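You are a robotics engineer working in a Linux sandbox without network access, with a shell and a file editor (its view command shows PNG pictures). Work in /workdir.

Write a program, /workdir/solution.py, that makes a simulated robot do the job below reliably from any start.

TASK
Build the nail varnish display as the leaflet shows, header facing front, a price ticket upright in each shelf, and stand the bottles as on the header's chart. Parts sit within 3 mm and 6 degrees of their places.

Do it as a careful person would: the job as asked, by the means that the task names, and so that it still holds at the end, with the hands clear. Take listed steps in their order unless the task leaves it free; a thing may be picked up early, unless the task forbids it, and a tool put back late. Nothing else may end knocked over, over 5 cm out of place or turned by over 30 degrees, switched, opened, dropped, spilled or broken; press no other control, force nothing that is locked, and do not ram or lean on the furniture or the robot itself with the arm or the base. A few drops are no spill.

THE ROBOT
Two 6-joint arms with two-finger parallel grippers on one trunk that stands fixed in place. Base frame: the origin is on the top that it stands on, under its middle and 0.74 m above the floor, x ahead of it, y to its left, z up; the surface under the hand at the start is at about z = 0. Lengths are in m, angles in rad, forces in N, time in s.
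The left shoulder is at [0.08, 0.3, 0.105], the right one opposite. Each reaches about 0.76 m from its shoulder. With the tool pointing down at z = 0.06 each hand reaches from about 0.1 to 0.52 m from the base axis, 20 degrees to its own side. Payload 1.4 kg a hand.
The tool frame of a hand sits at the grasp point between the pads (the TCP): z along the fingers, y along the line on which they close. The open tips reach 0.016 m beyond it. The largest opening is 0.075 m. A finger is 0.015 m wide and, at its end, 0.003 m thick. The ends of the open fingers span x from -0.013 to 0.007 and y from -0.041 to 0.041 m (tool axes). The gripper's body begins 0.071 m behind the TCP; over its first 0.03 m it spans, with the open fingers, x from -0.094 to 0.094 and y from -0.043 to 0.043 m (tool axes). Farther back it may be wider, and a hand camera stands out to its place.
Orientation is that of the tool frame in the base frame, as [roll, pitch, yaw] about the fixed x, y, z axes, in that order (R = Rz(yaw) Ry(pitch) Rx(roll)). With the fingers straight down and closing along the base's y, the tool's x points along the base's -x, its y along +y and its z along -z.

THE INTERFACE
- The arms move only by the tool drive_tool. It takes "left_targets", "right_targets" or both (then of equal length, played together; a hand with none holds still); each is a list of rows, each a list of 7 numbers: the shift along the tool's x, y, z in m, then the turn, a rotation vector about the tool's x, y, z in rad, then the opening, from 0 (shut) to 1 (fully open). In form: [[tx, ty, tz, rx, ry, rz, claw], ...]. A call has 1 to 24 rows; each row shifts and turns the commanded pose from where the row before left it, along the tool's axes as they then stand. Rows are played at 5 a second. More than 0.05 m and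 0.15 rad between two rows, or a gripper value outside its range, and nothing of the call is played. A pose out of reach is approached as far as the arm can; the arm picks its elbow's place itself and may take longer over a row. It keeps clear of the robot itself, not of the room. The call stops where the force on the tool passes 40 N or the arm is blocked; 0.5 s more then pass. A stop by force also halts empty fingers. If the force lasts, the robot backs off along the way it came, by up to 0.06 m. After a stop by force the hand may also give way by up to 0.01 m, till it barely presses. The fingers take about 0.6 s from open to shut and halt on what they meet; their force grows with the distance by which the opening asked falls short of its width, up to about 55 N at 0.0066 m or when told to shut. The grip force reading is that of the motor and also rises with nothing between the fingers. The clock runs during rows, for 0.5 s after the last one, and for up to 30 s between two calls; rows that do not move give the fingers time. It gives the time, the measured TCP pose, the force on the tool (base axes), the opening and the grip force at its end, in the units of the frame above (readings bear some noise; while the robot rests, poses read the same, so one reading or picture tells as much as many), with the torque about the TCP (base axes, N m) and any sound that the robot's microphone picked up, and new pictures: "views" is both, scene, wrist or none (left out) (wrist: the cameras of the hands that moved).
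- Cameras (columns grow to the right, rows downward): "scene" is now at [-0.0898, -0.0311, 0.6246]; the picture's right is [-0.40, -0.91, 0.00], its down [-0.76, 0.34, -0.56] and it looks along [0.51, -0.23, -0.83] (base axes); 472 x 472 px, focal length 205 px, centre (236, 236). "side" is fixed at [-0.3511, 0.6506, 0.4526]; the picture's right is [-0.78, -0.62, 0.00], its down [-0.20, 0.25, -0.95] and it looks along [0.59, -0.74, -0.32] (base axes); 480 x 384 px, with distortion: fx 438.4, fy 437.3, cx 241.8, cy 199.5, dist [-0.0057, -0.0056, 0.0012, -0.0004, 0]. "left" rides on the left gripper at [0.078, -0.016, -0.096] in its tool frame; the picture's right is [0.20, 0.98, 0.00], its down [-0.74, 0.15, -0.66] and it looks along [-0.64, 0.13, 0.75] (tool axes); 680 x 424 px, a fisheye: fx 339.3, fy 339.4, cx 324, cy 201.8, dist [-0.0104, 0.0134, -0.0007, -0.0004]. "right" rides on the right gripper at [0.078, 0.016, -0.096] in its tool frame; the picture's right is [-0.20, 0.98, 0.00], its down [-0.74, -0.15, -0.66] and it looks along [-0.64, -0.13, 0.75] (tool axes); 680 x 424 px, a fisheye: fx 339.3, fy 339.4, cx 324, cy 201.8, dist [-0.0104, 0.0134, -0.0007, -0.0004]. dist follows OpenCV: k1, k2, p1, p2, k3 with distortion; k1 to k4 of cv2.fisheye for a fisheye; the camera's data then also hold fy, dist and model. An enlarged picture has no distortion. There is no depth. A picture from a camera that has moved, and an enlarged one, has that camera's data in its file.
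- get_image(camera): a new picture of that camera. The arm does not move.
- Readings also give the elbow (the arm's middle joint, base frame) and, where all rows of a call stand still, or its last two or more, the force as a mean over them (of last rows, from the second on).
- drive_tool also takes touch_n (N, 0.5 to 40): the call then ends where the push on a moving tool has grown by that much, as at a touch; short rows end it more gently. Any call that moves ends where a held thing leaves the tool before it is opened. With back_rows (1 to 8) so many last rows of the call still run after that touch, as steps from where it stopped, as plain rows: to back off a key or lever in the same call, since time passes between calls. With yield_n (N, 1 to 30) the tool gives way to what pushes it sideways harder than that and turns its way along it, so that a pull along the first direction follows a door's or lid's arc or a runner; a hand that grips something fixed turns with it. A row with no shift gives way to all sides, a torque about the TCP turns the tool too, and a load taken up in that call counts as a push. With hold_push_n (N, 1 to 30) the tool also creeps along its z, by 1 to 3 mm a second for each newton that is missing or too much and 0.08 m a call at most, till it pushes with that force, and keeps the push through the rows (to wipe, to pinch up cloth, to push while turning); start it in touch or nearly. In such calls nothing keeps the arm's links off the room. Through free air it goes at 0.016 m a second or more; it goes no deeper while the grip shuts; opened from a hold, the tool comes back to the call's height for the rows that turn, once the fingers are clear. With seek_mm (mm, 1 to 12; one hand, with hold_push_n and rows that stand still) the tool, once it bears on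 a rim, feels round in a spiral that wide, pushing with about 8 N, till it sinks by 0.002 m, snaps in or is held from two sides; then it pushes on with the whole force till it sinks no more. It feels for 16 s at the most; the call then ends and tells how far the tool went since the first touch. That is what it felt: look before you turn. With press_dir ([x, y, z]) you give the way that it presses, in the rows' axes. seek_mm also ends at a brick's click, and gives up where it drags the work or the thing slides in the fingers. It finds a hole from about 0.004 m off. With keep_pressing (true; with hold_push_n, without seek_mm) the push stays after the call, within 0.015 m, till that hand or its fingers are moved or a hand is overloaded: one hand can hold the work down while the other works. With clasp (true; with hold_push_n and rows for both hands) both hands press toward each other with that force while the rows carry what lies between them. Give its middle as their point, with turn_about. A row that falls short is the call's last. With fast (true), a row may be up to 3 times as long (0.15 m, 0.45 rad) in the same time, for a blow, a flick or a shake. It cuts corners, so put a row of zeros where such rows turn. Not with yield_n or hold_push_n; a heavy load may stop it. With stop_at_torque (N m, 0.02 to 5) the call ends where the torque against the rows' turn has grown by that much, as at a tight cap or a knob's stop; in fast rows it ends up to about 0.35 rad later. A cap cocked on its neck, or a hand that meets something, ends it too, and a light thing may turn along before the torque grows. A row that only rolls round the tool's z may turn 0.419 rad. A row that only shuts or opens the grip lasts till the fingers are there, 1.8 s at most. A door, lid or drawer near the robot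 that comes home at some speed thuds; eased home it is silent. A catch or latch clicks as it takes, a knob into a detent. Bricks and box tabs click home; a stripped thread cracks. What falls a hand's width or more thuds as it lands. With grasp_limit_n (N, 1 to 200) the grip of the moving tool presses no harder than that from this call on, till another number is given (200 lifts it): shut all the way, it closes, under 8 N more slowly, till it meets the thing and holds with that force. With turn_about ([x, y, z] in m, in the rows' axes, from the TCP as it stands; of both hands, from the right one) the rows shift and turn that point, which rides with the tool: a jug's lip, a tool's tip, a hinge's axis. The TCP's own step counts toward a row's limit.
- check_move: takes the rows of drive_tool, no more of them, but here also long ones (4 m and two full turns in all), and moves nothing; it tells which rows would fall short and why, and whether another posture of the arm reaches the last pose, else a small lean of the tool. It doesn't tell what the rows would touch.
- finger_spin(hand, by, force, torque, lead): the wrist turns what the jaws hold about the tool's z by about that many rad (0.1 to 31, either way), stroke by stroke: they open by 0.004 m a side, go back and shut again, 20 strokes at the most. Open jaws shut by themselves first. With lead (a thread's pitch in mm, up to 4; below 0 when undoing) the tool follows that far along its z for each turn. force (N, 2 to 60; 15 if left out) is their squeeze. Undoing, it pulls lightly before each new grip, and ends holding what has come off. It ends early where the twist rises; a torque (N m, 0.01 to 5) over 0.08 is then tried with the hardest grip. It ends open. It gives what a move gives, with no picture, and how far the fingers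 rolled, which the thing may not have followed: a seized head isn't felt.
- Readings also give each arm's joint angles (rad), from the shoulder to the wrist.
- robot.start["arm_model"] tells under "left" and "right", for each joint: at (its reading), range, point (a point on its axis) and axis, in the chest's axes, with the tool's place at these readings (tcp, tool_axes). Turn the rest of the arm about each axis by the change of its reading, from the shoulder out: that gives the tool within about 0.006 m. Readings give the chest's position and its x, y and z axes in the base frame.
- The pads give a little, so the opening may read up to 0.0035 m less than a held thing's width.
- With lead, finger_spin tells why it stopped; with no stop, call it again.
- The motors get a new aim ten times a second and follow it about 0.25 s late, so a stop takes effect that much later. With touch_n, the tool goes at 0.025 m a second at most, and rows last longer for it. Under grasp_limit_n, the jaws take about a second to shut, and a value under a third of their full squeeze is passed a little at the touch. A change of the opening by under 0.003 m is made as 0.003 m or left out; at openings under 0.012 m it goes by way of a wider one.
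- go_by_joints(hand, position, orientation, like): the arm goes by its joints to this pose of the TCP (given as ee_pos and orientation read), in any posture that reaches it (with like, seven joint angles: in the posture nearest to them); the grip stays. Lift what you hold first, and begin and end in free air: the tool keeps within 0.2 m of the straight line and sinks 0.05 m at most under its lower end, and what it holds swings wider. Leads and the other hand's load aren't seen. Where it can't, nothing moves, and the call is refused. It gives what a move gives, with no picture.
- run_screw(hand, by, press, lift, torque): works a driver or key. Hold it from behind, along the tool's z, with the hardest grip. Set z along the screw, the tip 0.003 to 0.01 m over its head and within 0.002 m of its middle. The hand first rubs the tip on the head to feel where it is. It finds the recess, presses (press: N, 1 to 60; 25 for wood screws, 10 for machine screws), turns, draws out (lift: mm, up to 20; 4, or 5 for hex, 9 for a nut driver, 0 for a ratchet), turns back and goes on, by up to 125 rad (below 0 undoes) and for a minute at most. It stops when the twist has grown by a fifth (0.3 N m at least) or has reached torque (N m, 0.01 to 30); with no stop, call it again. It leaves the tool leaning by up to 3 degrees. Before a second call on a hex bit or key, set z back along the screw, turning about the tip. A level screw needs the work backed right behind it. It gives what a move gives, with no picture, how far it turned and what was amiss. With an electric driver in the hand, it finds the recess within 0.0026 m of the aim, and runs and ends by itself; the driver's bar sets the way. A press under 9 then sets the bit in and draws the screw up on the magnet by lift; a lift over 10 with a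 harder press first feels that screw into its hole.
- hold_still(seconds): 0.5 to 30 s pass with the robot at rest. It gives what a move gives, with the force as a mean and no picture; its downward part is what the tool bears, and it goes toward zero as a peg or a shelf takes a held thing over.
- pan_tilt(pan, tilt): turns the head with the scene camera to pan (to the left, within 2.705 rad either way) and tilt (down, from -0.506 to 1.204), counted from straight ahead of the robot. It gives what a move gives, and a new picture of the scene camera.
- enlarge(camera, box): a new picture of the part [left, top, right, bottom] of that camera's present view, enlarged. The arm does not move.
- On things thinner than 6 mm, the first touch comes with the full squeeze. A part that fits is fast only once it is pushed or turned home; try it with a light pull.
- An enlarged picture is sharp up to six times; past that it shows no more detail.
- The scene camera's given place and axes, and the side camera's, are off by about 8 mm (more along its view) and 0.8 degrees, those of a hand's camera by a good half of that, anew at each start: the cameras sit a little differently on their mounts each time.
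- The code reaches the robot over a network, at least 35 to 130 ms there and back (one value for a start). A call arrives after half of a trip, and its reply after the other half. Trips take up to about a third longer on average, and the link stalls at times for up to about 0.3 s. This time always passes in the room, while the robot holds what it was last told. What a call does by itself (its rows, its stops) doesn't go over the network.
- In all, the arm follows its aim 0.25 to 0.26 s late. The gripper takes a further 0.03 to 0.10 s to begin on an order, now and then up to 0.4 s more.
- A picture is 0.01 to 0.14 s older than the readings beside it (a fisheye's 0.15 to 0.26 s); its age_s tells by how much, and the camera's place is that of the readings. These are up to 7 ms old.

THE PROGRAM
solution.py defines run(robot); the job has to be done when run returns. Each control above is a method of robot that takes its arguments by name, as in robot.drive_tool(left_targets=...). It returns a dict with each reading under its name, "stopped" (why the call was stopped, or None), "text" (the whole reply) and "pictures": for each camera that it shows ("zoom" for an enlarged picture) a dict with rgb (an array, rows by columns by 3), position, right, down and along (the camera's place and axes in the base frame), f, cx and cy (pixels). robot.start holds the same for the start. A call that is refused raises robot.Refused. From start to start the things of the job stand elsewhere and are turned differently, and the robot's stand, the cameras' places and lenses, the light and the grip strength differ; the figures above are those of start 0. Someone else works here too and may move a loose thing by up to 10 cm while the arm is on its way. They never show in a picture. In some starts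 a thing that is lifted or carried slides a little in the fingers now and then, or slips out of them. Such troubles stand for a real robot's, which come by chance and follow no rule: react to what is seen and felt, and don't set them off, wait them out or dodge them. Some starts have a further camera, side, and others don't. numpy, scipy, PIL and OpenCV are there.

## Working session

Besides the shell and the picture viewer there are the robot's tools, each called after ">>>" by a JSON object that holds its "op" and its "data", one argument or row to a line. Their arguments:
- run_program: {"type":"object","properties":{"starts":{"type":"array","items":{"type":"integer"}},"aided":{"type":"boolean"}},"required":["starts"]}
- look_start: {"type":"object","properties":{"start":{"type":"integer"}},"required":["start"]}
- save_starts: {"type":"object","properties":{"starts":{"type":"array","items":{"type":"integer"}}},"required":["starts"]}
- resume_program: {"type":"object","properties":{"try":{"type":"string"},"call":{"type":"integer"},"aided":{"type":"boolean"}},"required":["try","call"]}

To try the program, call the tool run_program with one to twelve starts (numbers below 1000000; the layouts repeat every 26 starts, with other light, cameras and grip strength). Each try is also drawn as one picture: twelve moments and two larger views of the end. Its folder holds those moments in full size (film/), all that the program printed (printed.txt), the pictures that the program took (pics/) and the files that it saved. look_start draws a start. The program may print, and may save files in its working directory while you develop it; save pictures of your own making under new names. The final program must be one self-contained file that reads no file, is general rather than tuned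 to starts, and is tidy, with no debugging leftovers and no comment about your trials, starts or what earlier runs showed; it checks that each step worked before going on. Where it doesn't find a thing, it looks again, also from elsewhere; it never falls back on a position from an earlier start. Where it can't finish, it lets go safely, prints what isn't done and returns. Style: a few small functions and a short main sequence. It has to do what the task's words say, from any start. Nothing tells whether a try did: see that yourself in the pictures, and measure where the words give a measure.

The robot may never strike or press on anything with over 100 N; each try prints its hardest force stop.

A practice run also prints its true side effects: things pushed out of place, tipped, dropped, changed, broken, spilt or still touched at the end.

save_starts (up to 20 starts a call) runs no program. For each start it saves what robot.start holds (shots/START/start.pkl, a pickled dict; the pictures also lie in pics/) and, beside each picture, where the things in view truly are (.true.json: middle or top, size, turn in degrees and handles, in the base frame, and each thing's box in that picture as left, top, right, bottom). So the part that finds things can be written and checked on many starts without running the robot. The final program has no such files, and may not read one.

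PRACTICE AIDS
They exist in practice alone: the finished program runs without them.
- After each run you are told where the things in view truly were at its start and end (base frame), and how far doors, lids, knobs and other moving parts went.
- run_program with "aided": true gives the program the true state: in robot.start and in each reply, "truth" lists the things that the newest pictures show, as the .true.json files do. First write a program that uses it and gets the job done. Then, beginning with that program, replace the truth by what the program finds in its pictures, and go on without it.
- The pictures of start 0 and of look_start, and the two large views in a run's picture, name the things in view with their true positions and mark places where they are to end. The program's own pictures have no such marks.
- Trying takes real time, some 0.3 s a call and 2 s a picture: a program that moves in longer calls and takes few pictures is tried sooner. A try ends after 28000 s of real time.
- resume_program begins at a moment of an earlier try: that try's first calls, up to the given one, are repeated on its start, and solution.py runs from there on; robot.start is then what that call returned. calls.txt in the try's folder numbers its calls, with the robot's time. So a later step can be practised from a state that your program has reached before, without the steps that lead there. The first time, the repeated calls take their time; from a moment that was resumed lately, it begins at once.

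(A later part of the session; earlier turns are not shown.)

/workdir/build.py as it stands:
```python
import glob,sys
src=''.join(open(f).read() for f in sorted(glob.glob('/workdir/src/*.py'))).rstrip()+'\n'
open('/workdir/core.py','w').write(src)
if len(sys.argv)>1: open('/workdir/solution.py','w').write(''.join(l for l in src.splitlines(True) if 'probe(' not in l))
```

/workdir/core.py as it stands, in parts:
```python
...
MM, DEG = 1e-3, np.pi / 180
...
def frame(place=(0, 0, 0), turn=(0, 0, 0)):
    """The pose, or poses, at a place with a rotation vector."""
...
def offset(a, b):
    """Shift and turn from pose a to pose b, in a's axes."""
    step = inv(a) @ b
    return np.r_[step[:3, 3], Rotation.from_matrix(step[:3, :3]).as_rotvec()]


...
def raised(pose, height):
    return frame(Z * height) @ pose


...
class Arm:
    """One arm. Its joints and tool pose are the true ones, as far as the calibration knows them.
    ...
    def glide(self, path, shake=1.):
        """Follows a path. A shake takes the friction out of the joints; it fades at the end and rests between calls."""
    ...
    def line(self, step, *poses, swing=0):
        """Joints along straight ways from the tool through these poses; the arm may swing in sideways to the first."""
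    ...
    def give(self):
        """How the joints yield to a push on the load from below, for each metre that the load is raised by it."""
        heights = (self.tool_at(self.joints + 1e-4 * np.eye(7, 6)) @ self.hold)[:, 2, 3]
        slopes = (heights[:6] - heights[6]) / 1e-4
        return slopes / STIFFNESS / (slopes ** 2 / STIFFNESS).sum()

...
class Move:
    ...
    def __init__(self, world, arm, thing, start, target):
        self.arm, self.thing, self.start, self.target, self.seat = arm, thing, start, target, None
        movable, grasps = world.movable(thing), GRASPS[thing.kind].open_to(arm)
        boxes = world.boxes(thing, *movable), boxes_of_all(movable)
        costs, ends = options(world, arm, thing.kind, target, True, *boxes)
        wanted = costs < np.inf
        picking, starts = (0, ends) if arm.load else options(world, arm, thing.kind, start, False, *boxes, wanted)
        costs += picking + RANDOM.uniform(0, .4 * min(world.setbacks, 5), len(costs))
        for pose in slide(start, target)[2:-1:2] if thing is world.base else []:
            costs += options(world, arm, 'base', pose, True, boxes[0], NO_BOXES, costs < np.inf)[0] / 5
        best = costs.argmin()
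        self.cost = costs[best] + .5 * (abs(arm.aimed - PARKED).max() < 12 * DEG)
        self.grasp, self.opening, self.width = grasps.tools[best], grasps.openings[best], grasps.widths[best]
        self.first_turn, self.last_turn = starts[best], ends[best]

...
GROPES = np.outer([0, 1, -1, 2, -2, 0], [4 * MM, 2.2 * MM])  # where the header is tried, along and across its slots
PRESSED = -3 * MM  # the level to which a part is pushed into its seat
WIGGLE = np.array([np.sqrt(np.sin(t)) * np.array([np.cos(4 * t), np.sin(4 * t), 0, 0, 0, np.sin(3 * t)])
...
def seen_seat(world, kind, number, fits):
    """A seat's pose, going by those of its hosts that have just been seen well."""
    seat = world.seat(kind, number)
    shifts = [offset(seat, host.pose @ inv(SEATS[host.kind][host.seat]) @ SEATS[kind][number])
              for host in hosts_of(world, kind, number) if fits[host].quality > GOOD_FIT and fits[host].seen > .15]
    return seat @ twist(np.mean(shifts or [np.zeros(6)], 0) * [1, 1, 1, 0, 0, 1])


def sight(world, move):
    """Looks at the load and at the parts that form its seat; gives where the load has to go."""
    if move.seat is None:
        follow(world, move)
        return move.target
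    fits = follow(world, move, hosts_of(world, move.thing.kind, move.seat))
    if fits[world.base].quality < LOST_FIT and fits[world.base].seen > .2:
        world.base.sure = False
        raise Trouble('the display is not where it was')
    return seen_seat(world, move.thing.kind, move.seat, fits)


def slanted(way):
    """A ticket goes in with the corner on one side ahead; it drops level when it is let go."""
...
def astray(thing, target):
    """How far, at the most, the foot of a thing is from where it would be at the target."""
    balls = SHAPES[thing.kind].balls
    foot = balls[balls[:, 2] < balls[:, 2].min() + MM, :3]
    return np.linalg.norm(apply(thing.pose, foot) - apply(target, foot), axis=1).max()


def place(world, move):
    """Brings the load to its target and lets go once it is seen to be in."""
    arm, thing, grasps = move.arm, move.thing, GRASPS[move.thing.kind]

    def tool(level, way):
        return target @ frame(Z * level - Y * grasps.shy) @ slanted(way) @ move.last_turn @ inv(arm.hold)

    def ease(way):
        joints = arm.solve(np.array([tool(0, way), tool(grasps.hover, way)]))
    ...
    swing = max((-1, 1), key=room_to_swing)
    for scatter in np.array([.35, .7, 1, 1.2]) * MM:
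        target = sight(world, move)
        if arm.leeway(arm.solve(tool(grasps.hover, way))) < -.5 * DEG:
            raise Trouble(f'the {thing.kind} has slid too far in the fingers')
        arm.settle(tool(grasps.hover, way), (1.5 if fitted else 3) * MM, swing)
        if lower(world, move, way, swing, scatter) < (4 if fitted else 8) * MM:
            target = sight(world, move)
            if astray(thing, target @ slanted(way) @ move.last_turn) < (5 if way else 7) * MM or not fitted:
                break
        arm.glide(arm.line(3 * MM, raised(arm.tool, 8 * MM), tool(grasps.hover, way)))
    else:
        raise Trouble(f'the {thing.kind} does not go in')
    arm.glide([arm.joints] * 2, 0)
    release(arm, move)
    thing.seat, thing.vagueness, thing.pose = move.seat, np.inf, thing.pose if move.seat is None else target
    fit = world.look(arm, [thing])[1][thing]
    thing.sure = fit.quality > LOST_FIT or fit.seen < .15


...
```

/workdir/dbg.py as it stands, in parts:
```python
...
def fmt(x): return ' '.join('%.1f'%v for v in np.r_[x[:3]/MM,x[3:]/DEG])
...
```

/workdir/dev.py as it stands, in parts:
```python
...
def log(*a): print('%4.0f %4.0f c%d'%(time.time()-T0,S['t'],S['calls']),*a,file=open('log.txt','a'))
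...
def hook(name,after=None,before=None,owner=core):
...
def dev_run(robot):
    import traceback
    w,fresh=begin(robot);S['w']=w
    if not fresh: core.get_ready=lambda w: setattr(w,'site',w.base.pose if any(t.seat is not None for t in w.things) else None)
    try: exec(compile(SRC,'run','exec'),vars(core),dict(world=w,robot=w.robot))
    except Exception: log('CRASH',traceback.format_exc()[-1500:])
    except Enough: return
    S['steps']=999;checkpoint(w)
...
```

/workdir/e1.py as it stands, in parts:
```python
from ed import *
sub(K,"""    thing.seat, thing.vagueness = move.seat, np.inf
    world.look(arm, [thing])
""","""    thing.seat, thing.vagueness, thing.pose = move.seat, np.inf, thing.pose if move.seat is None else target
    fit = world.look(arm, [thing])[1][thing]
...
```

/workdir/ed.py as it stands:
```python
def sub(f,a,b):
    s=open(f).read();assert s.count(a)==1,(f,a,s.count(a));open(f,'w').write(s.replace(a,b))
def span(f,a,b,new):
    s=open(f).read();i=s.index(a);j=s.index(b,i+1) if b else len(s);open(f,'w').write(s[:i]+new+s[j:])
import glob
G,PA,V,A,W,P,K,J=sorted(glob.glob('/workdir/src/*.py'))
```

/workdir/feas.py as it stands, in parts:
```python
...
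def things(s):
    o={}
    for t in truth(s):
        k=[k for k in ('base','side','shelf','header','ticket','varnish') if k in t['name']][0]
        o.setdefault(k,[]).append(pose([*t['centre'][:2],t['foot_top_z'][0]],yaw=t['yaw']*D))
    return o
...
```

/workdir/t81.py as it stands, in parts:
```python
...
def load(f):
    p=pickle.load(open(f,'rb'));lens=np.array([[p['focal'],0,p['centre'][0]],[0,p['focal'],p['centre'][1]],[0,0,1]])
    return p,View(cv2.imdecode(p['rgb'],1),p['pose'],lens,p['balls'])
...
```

```bash
cd /workdir && for f in runs/04[6-9]*/log.txt runs/05*/log.txt; do awk -v f=$f '/MOVE header 0/{p=1;printf "%s %s\n", f, substr($0,index($0,"pad"))} p&&/lower/{printf "   %s", substr($0,index($0,"lower"))} p&&/placed/{print "  ",substr($0,index($0,"placed"));p=0}' $f; done 2>/dev/null | cut -c1-220 | tail -70; cat resume.txt; ls runs/05[3-7]*/*.pkl | head -50
```

```text
runs/047_start259/log.txt pad(0 0 115) w3 tilt 50
   lower 8.8 calls 83   lower 8.4 calls 62   lower 9.0 calls 64   lower 9.5 calls 78   lower 9.3 calls 71   lower 9.1 calls 68   lower 9.6 calls 69   lower 1.8 calls 18   placed -0.3 1.3 -0.5 -1.5 -0.1 0.6
runs/047_start270/log.txt pad(68 0 95) w3 tilt 80
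runs/047_start270/log.txt pad(68 0 115) w3 tilt 80
runs/047_start270/log.txt pad(68 0 95) w3 tilt 80
runs/047_start270/log.txt pad(68 0 115) w3 tilt 80
   lower 1.4 calls 18   placed -0.3 0.2 -0.5 -1.1 0.2 0.0
runs/047_start285/log.txt pad(-22 0 115) w3 tilt 50
   lower 20.4 calls 58   lower 1.5 calls 25   lower 11.5 calls 73   lower 4.7 calls 62   lower(world, move, way, swing, scatter) < (4 if fitted else 8) * MM:   lowerruns/048_start239/log.txt pad(0 0 115) w3 tilt 50
   lower -0.7 calls 11   placed 0.7 0.6 0.3 0.2 -0.2 -0.2
runs/048_start248/log.txt pad(-45 0 115) w3 tilt 80
   lower 1.7 calls 18   placed 1.6 3.4 -0.2 2.4 0.7 -0.6
runs/048_start259/log.txt pad(-22 0 115) w3 tilt 50
   lower 1.6 calls 11   placed -0.1 0.6 0.4 1.6 0.2 0.2
runs/048_start262/log.txt pad(0 0 115) w3 tilt 50
   lower 0.7 calls 11   placed -0.4 -0.4 0.6 -3.4 0.4 -1.9
runs/048_start262/log.txt pad(0 0 115) w3 tilt 50
   lower 0.6 calls 11   placed -0.2 -3.6 -0.4 1.8 -0.1 0.5
runs/048_start262/log.txt pad(0 0 115) w3 tilt 50
   lower -2.9 calls 18   placed -4.7 -5.8 -0.0 2.7 -0.1 0.7
runs/048_start262/log.txt pad(0 0 115) w3 tilt 50
   lower 0.1 calls 18   placed -3.4 -1.6 0.5 0.0 0.5 0.7
runs/048_start262/log.txt pad(0 0 115) w3 tilt 50
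   lower -3.5 calls 18   placed -0.6 -2.8 -0.0 3.0 0.1 0.2
runs/048_start262/log.txt pad(0 0 115) w3 tilt 50
   lower 0.4 calls 11   placed 0.8 -5.9 0.2 3.3 0.0 1.3
runs/048_start262/log.txt pad(0 0 115) w3 tilt 50
   lower 1.2 calls 11   placed 3.0 0.7 0.9 0.4 -0.5 0.1
runs/048_start277/log.txt pad(68 0 115) w3 tilt 30
   lower -0.5 calls 60   placed -0.2 2.7 -0.3 -0.0 0.5 0.2
runs/048_start281/log.txt pad(68 0 70) w3 tilt 60
   lower 1.4 calls 11   placed -0.5 0.9 -0.4 2.0 -0.3 0.4
runs/048_start291/log.txt pad(0 0 115) w3 tilt 50
   lower 0.8 calls 11   placed 0.4 0.2 1.6 -1.6 -0.1 -0.1
runs/048_start311/log.txt pad(0 0 115) w3 tilt 50
   lower -0.6 calls 22   placed -0.6 1.3 0.0 0.2 0.0 -0.2
runs/049_start262/log.txt pad(0 0 115) w3 tilt 50
   lower 0.7 calls 18   placed 1.1 -1.4 1.1 0.0 1.3 0.8
runs/049_start321/log.txt pad(-68 0 45) w3 tilt 60
   lower 0.8 calls 22   placed 1.9 1.1 -0.3 0.2 0.9 -0.5
runs/049_start323/log.txt pad(-45 0 115) w3 tilt 80
   lower -1.6 calls 11   placed 0.3 2.0 1.0 0.5 0.7 -0.7
runs/049_start324/log.txt pad(0 0 115) w3 tilt 50
   lower 1.9 calls 11   placed -0.7 -0.2 0.7 0.5 -0.3 0.3
runs/049_start325/log.txt pad(0 0 115) w3 tilt 50
   lower 0.9 calls 11   placed 2.4 0.0 1.1 0.2 0.2 -0.2
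runs/049_start327/log.txt pad(0 0 115) w3 tilt 50
   lower 1.2 calls 11   placed 0.1 0.4 1.8 2.6 0.1 -0.2
runs/049_start328/log.txt pad(-45 0 115) w3 tilt 80
   lower 0.2 calls 11   placed -0.4 4.0 0.9 0.5 0.7 0.4
runs/049_start334/log.txt pad(0 0 115) w3 tilt 50
   lower 1.2 calls 11   placed 0.0 -0.2 0.7 0.9 -0.8 -1.6
runs/050_start312/log.txt pad(-22 0 115) w3 tilt 50
   lower 0.6 calls 11   placed 0.3 0.4 0.9 2.7 -0.1 0.0
runs/050_start313/log.txt pad(45 0 115) w3 tilt 40
   lower 0.6 calls 33   placed 0.6 -3.0 0.6 -0.3 0.1 0.1
runs/050_start315/log.txt pad(45 0 115) w3 tilt 80
   lower 0.7 calls 11   placed 0.4 -0.3 -0.2 0.2 -0.6 0.6
runs/050_start318/log.txt pad(45 0 115) w3 tilt 50
runs/050_start318/log.txt pad(22 0 115) w3 tilt 50
   lower -0.7 calls 11   placed 0.1 0.1 0.7 0.2 -0.1 0.6
runs/050_start320/log.txt pad(-45 0 115) w3 tilt 80
   lower -2.9 calls 11   placed 1.1 4.3 1.2 -0.0 0.9 -0.3
runs/050_start322/log.txt pad(68 0 95) w3 tilt 80
runs/050_start322/log.txt pad(68 0 95) w3 tilt 80
   lower 0.1 calls 11   placed -0.6 0.7 -0.1 0.1 -0.4 0.3
runs/050_start330/log.txt pad(68 0 115) w3 tilt 30
   lower 1.3 calls 11   placed 0.6 -2.1 0.4 0.1 0.2 -0.6
runs/050_start332/log.txt pad(0 0 115) w3 tilt 50
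   lower 1.4 calls 11   placed -0.1 0.0 1.1 0.3 0.3 0.2
runs/050_start322/w1022.pkl 1
runs/050_start312/w1011.pkl 1
runs/050_start315/w1254.pkl 1
runs/050_start320/w1039.pkl 1
runs/053_start526/w125.pkl
runs/053_start552/w138.pkl
```

```bash
cd /workdir && sed -n 370,545p runs/059_start517/calls.txt | cut -c1-110 | awk '{printf "%s | ", $0; if (NR%3==0) print ""}' | cut -c1-260 | head -70
```

```text
370 588.4 s check_move | 371 589.8 s drive_tool | 372 590.0 s check_move | 
373 592.9 s drive_tool | 374 592.9 s check_move | 375 598.3 s drive_tool | 
376 598.4 s enlarge | 377 599.1 s check_move | 378 602.7 s drive_tool | 
379 602.8 s check_move | 380 605.5 s drive_tool | 381 605.6 s check_move | 
382 610.8 s drive_tool | 383 610.9 s check_move | 384 613.5 s drive_tool | 
385 613.6 s check_move | 386 615.0 s drive_tool | 387 615.0 s check_move | 
388 619.0 s drive_tool | 389 619.1 s enlarge | 390 619.9 s get_image | 
391 620.0 s enlarge | 392 620.5 s check_move | 393 625.7 s drive_tool | 
394 625.8 s check_move | 395 631.2 s drive_tool | 396 631.3 s enlarge | 
397 631.9 s get_image | 398 632.0 s enlarge | 399 632.3 s check_move | 
400 637.3 s drive_tool | 401 637.4 s check_move | 402 642.2 s drive_tool | 
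403 642.3 s check_move | 404 646.9 s drive_tool | 405 647.0 s enlarge | 
406 647.5 s get_image | 407 647.6 s enlarge | 408 648.0 s check_move | 
409 650.5 s drive_tool | 410 650.6 s check_move | 411 656.0 s drive_tool | 
412 656.1 s enlarge | 413 656.8 s get_image | 414 656.9 s enlarge | 
415 657.2 s check_move | 416 658.2 s drive_tool | 417 658.3 s check_move | 
418 663.7 s drive_tool | 419 663.8 s check_move | 420 665.3 s drive_tool | 
421 665.4 s check_move | 422 670.8 s drive_tool | 423 670.9 s enlarge | 
424 671.5 s get_image | 425 671.6 s enlarge | 426 672.0 s check_move | 
427 672.9 s drive_tool | 428 673.0 s check_move | 429 678.4 s drive_tool | 
430 678.5 s check_move | 431 679.9 s drive_tool | 432 679.9 s check_move | 
433 685.3 s drive_tool | 434 685.4 s enlarge | 435 686.0 s get_image | 
436 686.0 s enlarge | 437 686.3 s check_move | 438 687.3 s drive_tool | 
439 687.4 s check_move | 440 692.8 s drive_tool | 441 692.9 s check_move | 
442 694.6 s drive_tool | 443 694.7 s check_move | 444 700.1 s drive_tool | 
445 700.2 s check_move | 446 703.2 s drive_tool | 447 703.3 s check_move | 
448 706.3 s drive_tool | 449 706.3 s enlarge | 450 707.1 s get_image | 
451 707.2 s enlarge | 452 707.5 s check_move | 453 712.5 s drive_tool | 
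454 712.6 s enlarge | 455 713.3 s get_image | 456 713.4 s enlarge | 
457 713.7 s check_move | 458 718.5 s drive_tool | 459 718.6 s check_move | 
460 723.2 s drive_tool | 461 723.3 s check_move | 462 727.8 s drive_tool | 
463 727.9 s enlarge | 464 728.5 s get_image | 465 728.6 s enlarge | 
466 729.0 s check_move | 467 731.9 s drive_tool | 468 732.0 s check_move | 
469 737.3 s drive_tool | 470 737.4 s enlarge | 471 738.0 s get_image | 
472 738.2 s enlarge | 473 738.5 s check_move | 474 739.5 s drive_tool | 
475 739.6 s check_move | 476 745.0 s drive_tool | 477 745.1 s check_move | 
478 747.0 s drive_tool | 479 747.1 s check_move | 480 752.5 s drive_tool | 
481 752.6 s check_move | 482 755.8 s drive_tool | 483 755.9 s check_move | 
484 758.9 s drive_tool | 485 759.0 s enlarge | 486 759.7 s get_image | 
487 759.8 s enlarge | 488 760.1 s check_move | 489 764.9 s drive_tool | 
490 764.9 s enlarge | 491 765.5 s get_image | 492 765.6 s enlarge | 
493 766.0 s check_move | 494 771.0 s drive_tool | 495 771.1 s check_move | 
496 775.6 s drive_tool | 497 775.7 s enlarge | 498 776.4 s get_image | 
499 776.5 s enlarge | 500 776.8 s check_move | 501 778.8 s drive_tool | 
502 778.9 s check_move | 503 784.3 s drive_tool | 504 784.3 s enlarge | 
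505 785.0 s get_image | 506 785.1 s enlarge | 507 785.4 s check_move | 
508 786.4 s drive_tool | 509 786.5 s check_move | 510 791.9 s drive_tool | 
511 792.0 s check_move | 512 793.5 s drive_tool | 513 793.6 s check_move | 
514 799.0 s drive_tool | 515 799.1 s check_move | 516 802.3 s drive_tool | 
517 802.4 s check_move | 518 805.3 s drive_tool | 519 805.4 s enlarge | 
520 806.0 s get_image | 521 806.1 s enlarge | 522 806.4 s check_move | 
523 807.8 s drive_tool | 524 808.1 s check_move | 525 809.4 s drive_tool | 
526 809.5 s check_move | 527 813.7 s drive_tool | 528 813.8 s enlarge | 
529 814.6 s check_move | 530 819.6 s drive_tool | 531 819.6 s enlarge | 
532 821.8 s check_move | 533 823.8 s drive_tool | 534 823.9 s enlarge | 
535 825.7 s check_move | 536 827.0 s drive_tool | 537 827.1 s enlarge | 
538 828.9 s check_move | 539 833.2 s drive_tool | 540 833.4 s enlarge | 
541 834.1 s check_move | 542 839.1 s drive_tool | 543 839.2 s check_move | 
544 842.0 s drive_tool | 545 842.1 s check_move | 
```

```bash
cd /workdir && cp -r src src_v4 && python3 - <<'E'
from ed import *
sub(K,"PRESSED = -3 * MM","BEHIND = 12 * MM  # how far from its slots the header is if it comes down behind the sides\nPRESSED = -3 * MM")
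sub(K,"""    return seen_seat(world, move.thing.kind, move.seat, fits)


def slanted""","""    return seen_seat(world, move.thing.kind, move.seat, fits) @ frame(-Y * move.forward)


def slanted""")
sub(K,"def place(world, move):",'''def hangs_behind(move, target):
    """Whether the header, which seems to be in its slots, has come down behind them: it then sinks on when pressed.

    If so it is lifted clear, and from then on it is aimed forward by as much as it was misjudged.
    """
    arm, start, before = move.arm, move.arm.tool, move.thing.pose
    arm.glide(arm.joints - np.outer([4, 8, 12, 16, 16, 16], arm.give()) * MM)
    hangs = (before - move.thing.pose)[2, 3] > 10 * MM
    arm.glide(arm.line(4 * MM, raised(start, (16 if hangs else -2) * MM)))
    move.forward += hangs * np.clip(BEHIND - offset(target, before)[1], 0, 10 * MM)
    return hangs


def place(world, move):''')
sub(K,"""            if astray(thing, target @ slanted(way) @ move.last_turn) < (5 if way else 7) * MM or not fitted:
                break
""","""            near = astray(thing, target @ slanted(way) @ move.last_turn) < (5 if way else 7) * MM or not fitted
            if not (thing.kind == 'header' and move.seat is not None and hangs_behind(move, target)) and near:
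                break
""")
sub(K,"""    thing.seat, thing.vagueness, thing.pose = move.seat, np.inf, thing.pose if move.seat is None else target
""","""    thing.seat, thing.vagueness = move.seat, np.inf
    thing.pose = thing.pose if move.seat is None else target @ frame(Y * move.forward)
""")
sub(P,"""        self.arm, self.thing, self.start, self.target, self.seat = arm, thing, start, target, None
""","""        self.arm, self.thing, self.start, self.target = arm, thing, start, target
        self.seat, self.forward = None, 0
""")
E
python3 build.py; for d in runs/050_start3{12,13,15,18,20,22,30,32} runs/049_start32{1,3,8}; do echo $d $(grep -B3 "MOVE header" $d/log.txt | grep CHECKPOINT | head -1) $(ls $d/*.pkl 2>/dev/null| wc -l); done; grep -n "def load_world" -A14 dbg.py; python3 - <<'E'
import pickle,sys
sys.path.insert(0,'/workdir')
from dbg import *
import glob
f=sorted(glob.glob('runs/050_start313/w*.pkl'));print(f)
w=pickle.load(open(f[0],'rb'));print(vars(w).keys(),vars(w.things[0]).keys(),vars(w.arms[0]).keys())
E
```

```text
runs/050_start312 930 688 c397 CHECKPOINT 19
runs/050_start313 716 572 c375 CHECKPOINT 19
runs/050_start315 1333 827 c532 CHECKPOINT 20
runs/050_start318 1233 780 c493 CHECKPOINT 20
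runs/050_start320 855 649 c403 CHECKPOINT 19
runs/050_start322 671 538 c356 CHECKPOINT 19
runs/050_start330 707 560 c366 CHECKPOINT 19
runs/050_start332 1252 934 c578 CHECKPOINT 20
runs/049_start321 570 521 c349 CHECKPOINT 19
runs/049_start323 741 660 c435 CHECKPOINT 19
runs/049_start328 592 549 c373 CHECKPOINT 19
25:def load_world(name,robot=None):
26-    w=pickle.load(open(name,'rb'));w.robot=robot;w.room.view.image=w.room.view.image.astype(np.float32)
27-    for a in w.arms:
28-        a.__dict__.setdefault('adrift',False)
29-        if not getattr(w,'cart',0): a.bias=np.zeros(6)
30-    for k,a in enumerate(w.arms): a.robot=robot;a.errors=w.errors[24*k:24*k+24]
31-    if getattr(w,'cart',0)<2:
32-        P=w.room.view.pose;w.scene_error=P@inv(P@inv(w.scene_error));w.cart=2
33-    w.room=Room(w.room.view);w.map_room();return w
['runs/050_start313/w128.pkl', 'runs/050_start313/w175.pkl', 'runs/050_start313/w221.pkl', 'runs/050_start313/w263.pkl', 'runs/050_start313/w310.pkl', 'runs/050_start313/w375.pkl', 'runs/050_start313/w455.pkl', 'runs/050_start313/w504.pkl', 'runs/050_start313/w547.pkl', 'runs/050_start313/w590.pkl', 'runs/050_start313/w632.pkl', 'runs/050_start313/w672.pkl', 'runs/050_start313/w712.pkl', 'runs/050_start313/w750.pkl', 'runs/050_start313/w790.pkl', 'runs/050_start313/w830.pkl', 'runs/050_start313/w883.pkl', 'runs/050_start313/w929.pkl', 'runs/050_start313/w984.pkl']
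dict_keys(['robot', 'things', 'holders', 'room', 'site', 'errors', 'covariance', 'scene_error', 'setbacks', 'arms', 'cart']) dict_keys(['kind', 'pose', 'seat', 'colours', 'weights', 'racked', 'surveyed', 'first_seen_from', 'vagueness', 'sure', 'inspections']) dict_keys(['robot', 'name', 'errors', 'hand', 'shoulder', 'opening', 'load', 'hold', 'bias', 'calibrated', 'reading', 'gap', 'force', 'aim', 'adrift', 'pinch'])
```

```bash
cd /workdir && printf 'runs/050_start313/w375.pkl 1\nruns/050_start320/w403.pkl 1\nruns/049_start321/w349.pkl 1\n' > resume.txt && cat > solution.py <<'E'
import sys
sys.path.insert(0,"/workdir")
from dev import *
_ss=core.seen_seat
def ss(w,kind,n,fits):
    return _ss(w,kind,n,fits)@frame(Y*MM*(kind=='header')*{375:5,403:14,349:0}[S['first']])
core.seen_seat=ss
_g=Arm.glide
def hb(r,m,t): log('  hangs',r,'forward %.1f'%(m.forward/MM))
def b4(m,t):
    log('  before',fmt(offset(t,m.thing.pose)))
    def g(a,*x,**k):
        _g(a,*x,**k);log('     at',fmt(offset(t,m.thing.pose)),a.force);S['k']+=1
        if S['k']>1: Arm.glide=_g
    S['k']=0;Arm.glide=g
hook('hangs_behind',hb,b4)
_b=begin
import dev
def begin2(robot):
    r=_b(robot);S['first']=S['calls'];return r
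dev.begin=begin2
def run(robot): dev_run(robot)
E
```

```text
(no output)
```

>>> {"op": "resume_program", "data": {
  "try": "050_start320",
  "call": 403,
  "aided": true
}}

```text
start 320: the program ran to its end; ended at 954 s after 201 calls; force stops 0; side effects: none; picture: runs/060_start320/film.png
truly, at the start (base frame, m): black display base middle [0.33, -0.307, 0.013], turned -83.0 degrees; purple stepped side middle [0.439, -0.472, 0.062], turned -97.0 degrees; purple stepped side middle [0.432, -0.528, 0.062], turned -97.0 degrees; white shelf bar middle [0.126, -0.109, 0.008], turned 35.0 degrees; white shelf bar middle [0.299, -0.049, 0.008], turned -102.0 degrees; white shelf bar middle [0.392, -0.043, 0.008], turned -98.0 degrees; pink header card middle [0.544, -0.166, 0.074], turned -78.0 degrees; yellow price ticket middle [0.382, -0.636, 0.023], turned -87.0 degrees; yellow price ticket middle [0.432, -0.633, 0.023], turned -87.0 degrees; yellow price ticket middle [0.482, -0.63, 0.023], turned -87.0 degrees; red nail varnish middle [0.296, -0.559, 0.033], turned -88.0 degrees; pink nail varnish middle [0.173, -0.564, 0.033], turned -106.0 degrees; orange nail varnish middle [0.278, -0.731, 0.033], turned -75.0 degrees; yellow nail varnish middle [0.311, -0.448, 0.033], turned -110.0 degrees; green nail varnish middle [0.186, -0.382, 0.033], turned -76.0 degrees; teal nail varnish middle [0.334, -0.61, 0.033], turned -82.0 degrees
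truly, at the end (base frame, m): black display base middle [0.33, -0.307, 0.013], turned -83.0 degrees; purple stepped side middle [0.32, -0.238, 0.063], turned -83.0 degrees; purple stepped side middle [0.338, -0.377, 0.063], turned -83.0 degrees; white shelf bar middle [0.274, -0.314, 0.039], turned -83.0 degrees; white shelf bar middle [0.319, -0.309, 0.067], turned -83.0 degrees; white shelf bar middle [0.364, -0.303, 0.095], turned -83.0 degrees; pink header card middle [0.396, -0.299, 0.159], turned -83.0 degrees; yellow price ticket middle [0.382, -0.636, 0.023], turned -87.0 degrees; yellow price ticket middle [0.432, -0.633, 0.023], turned -87.0 degrees; yellow price ticket middle [0.482, -0.63, 0.023], turned -87.0 degrees; red nail varnish middle [0.296, -0.559, 0.033], turned -88.0 degrees; pink nail varnish middle [0.173, -0.564, 0.033], turned -106.0 degrees; orange nail varnish middle [0.278, -0.731, 0.033], turned -75.0 degrees; yellow nail varnish middle [0.311, -0.448, 0.033], turned -110.0 degrees; green nail varnish middle [0.186, -0.382, 0.033], turned -76.0 degrees; teal nail varnish middle [0.334, -0.61, 0.033], turned -82.0 degrees
```

```bash
cd /workdir; grep -v -E "look|glance" runs/060_start320/log.txt | cut -c1-160
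```

```text
 392    0 c403 RESUME runs/050_start320/w403.pkl
 392    0 c403 CHECKPOINT
 397    0 c403 CHECKPOINT
 397    0 c403 MOVE header 0 left 2.0 (552 -163 7 y-78) -> (404 -294 90 y-82) pad(-45 0 115) w3 tilt 80
 437  710 c435   gap 2.1 hold -1.5 -1.2 0.8 -0.6 -0.9 -0.2
 465  732 c446   settle 6 5.6 0.5 1.9 0.1 0.5 -0.4 bias 0.9 -1.5 2.4 -0.4 -0.5 -0.3
 487  747 c457   lower -16.8 calls 11
 492  747 c460   before -1.7 -1.0 -16.8 -0.7 1.1 -0.0
 496  752 c462      at -4.0 -1.8 -23.7 -1.0 1.9 0.2 [ 0.1 -0.7  0.7]
 500  754 c464      at -3.5 -0.6 -22.4 -0.9 1.7 0.1 [-0.9  0.6  0.2]
 500  754 c464   hangs False forward 0.0
 528  777 c477   settle 6 5.2 0.7 1.7 0.0 0.5 -0.4 bias -0.7 0.3 12.0 -1.3 -1.2 -0.3
 546  791 c488   lower -10.9 calls 11
 550  791 c491   before -2.4 -0.5 -10.3 -0.3 0.9 0.1
 554  796 c493      at -4.9 -0.7 -16.5 -0.6 1.5 0.3 [-1.1  0.7 -0.7]
 557  798 c495      at -3.9 -0.6 -14.9 -0.4 1.1 0.1 [ 1.9 -2.4  0.4]
 557  798 c495   hangs False forward 0.0
 601  834 c517   lower -11.1 calls 11
 605  834 c520   before -2.1 -0.8 -11.9 -0.6 1.0 -0.1
 610  839 c522      at -6.8 -0.5 -22.1 -1.0 2.1 0.4 [-3.3  4.5 -2.8]
 614  842 c524      at -1.2 0.5 3.6 -0.3 0.8 0.0 [1.1 0.  0.1]
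 614  842 c524   hangs True forward 10.0
 646  863 c535   settle 6 10.6 3.6 0.8 -0.7 0.3 -0.3 bias -8.0 -1.3 12.0 -1.9 -0.9 -1.3
 777  940 c590   lower -1.8 calls 55
 780  940 c593   before -0.1 -3.7 -0.9 0.4 -1.2 -0.4
 787  944 c595      at 2.0 -4.3 -0.0 1.0 -2.3 -0.7 [ 1.7 -1.9  1.8]
 790  946 c597      at 2.3 -3.7 0.8 1.1 -2.4 -0.6 [ 2.9 -0.9  0.4]
 790  946 c597   hangs False forward 10.0
 799  954 c604   placed -0.5 4.1 -0.2 2.6 0.0 -0.3
 799  954 c604 CHECKPOINT
```

```bash
cd /workdir && python3 - <<'E'
from ed import *
span(K,"    arm, start, before = move.arm, move.arm.tool, move.thing.pose","def place(world, move):",'''    arm, start, before = move.arm, move.arm.tool, offset(target, move.thing.pose)
    arm.glide(arm.joints - np.outer([5, 10, 15, 20, 20, 20], arm.give()) * MM)
    hangs = offset(target, move.thing.pose)[2] < min(before[2] - 6 * MM, -8 * MM)
    arm.glide(arm.line(4 * MM, raised(start, 20 * MM - before[2] if hangs else -2 * MM)))
    move.forward += hangs * np.clip(BEHIND - before[1], 0, 10 * MM)
    return hangs


''')
E
python3 build.py x; python3 -m pyflakes solution.py; awk 'length>120' solution.py | wc -l; cp solution.py final_v5.py; diff final_v4.py final_v5.py; uptime; ps aux --sort=-%cpu | head -4 | cut -c1-150
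```

```text
0
1484c1484,1485
<         self.arm, self.thing, self.start, self.target, self.seat = arm, thing, start, target, None
---
>         self.arm, self.thing, self.start, self.target = arm, thing, start, target
>         self.seat, self.forward = None, 0
1629a1631
> BEHIND = 12 * MM  # how far from its slots the header is if it comes down behind the sides
1725c1727
<     return seen_seat(world, move.thing.kind, move.seat, fits)
---
>     return seen_seat(world, move.thing.kind, move.seat, fits) @ frame(-Y * move.forward)
1769a1772,1784
> def hangs_behind(move, target):
>     """Whether the header, which seems to be in its slots, has come down behind them: it then sinks on when pressed.
> 
>     If so it is lifted clear, and from then on it is aimed forward by as much as it was misjudged.
>     """
>     arm, start, before = move.arm, move.arm.tool, offset(target, move.thing.pose)
>     arm.glide(arm.joints - np.outer([5, 10, 15, 20, 20, 20], arm.give()) * MM)
>     hangs = offset(target, move.thing.pose)[2] < min(before[2] - 6 * MM, -8 * MM)
>     arm.glide(arm.line(4 * MM, raised(start, 20 * MM - before[2] if hangs else -2 * MM)))
>     move.forward += hangs * np.clip(BEHIND - before[1], 0, 10 * MM)
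>     return hangs
> 
> 
1795c1810,1811
<             if astray(thing, target @ slanted(way) @ move.last_turn) < (5 if way else 7) * MM or not fitted:
---
>             near = astray(thing, target @ slanted(way) @ move.last_turn) < (5 if way else 7) * MM or not fitted
>             if not (thing.kind == 'header' and move.seat is not None and hangs_behind(move, target)) and near:
1802c1818,1819
<     thing.seat, thing.vagueness, thing.pose = move.seat, np.inf, thing.pose if move.seat is None else target
---
>     thing.seat, thing.vagueness = move.seat, np.inf
>     thing.pose = thing.pose if move.seat is None else target @ frame(Y * move.forward)
 02:39:06 up 1 day, 13:02,  0 users,  load average: 0.08, 0.05, 0.29
USER       PID %CPU %MEM    VSZ   RSS TTY      STAT START   TIME COMMAND
root         1  0.4  0.3  68944 15684 ?        S<Ll Dec29  10:20 /process_api --firecracker-init --addr 0.0.0.0:2024 --max-ws-buffer-size 32768 --bloc
root     17623  0.3  0.0      0     0 ?        I    Dec30   1:02 [kdamond.0]
python3.13: No module named pyflakes
```

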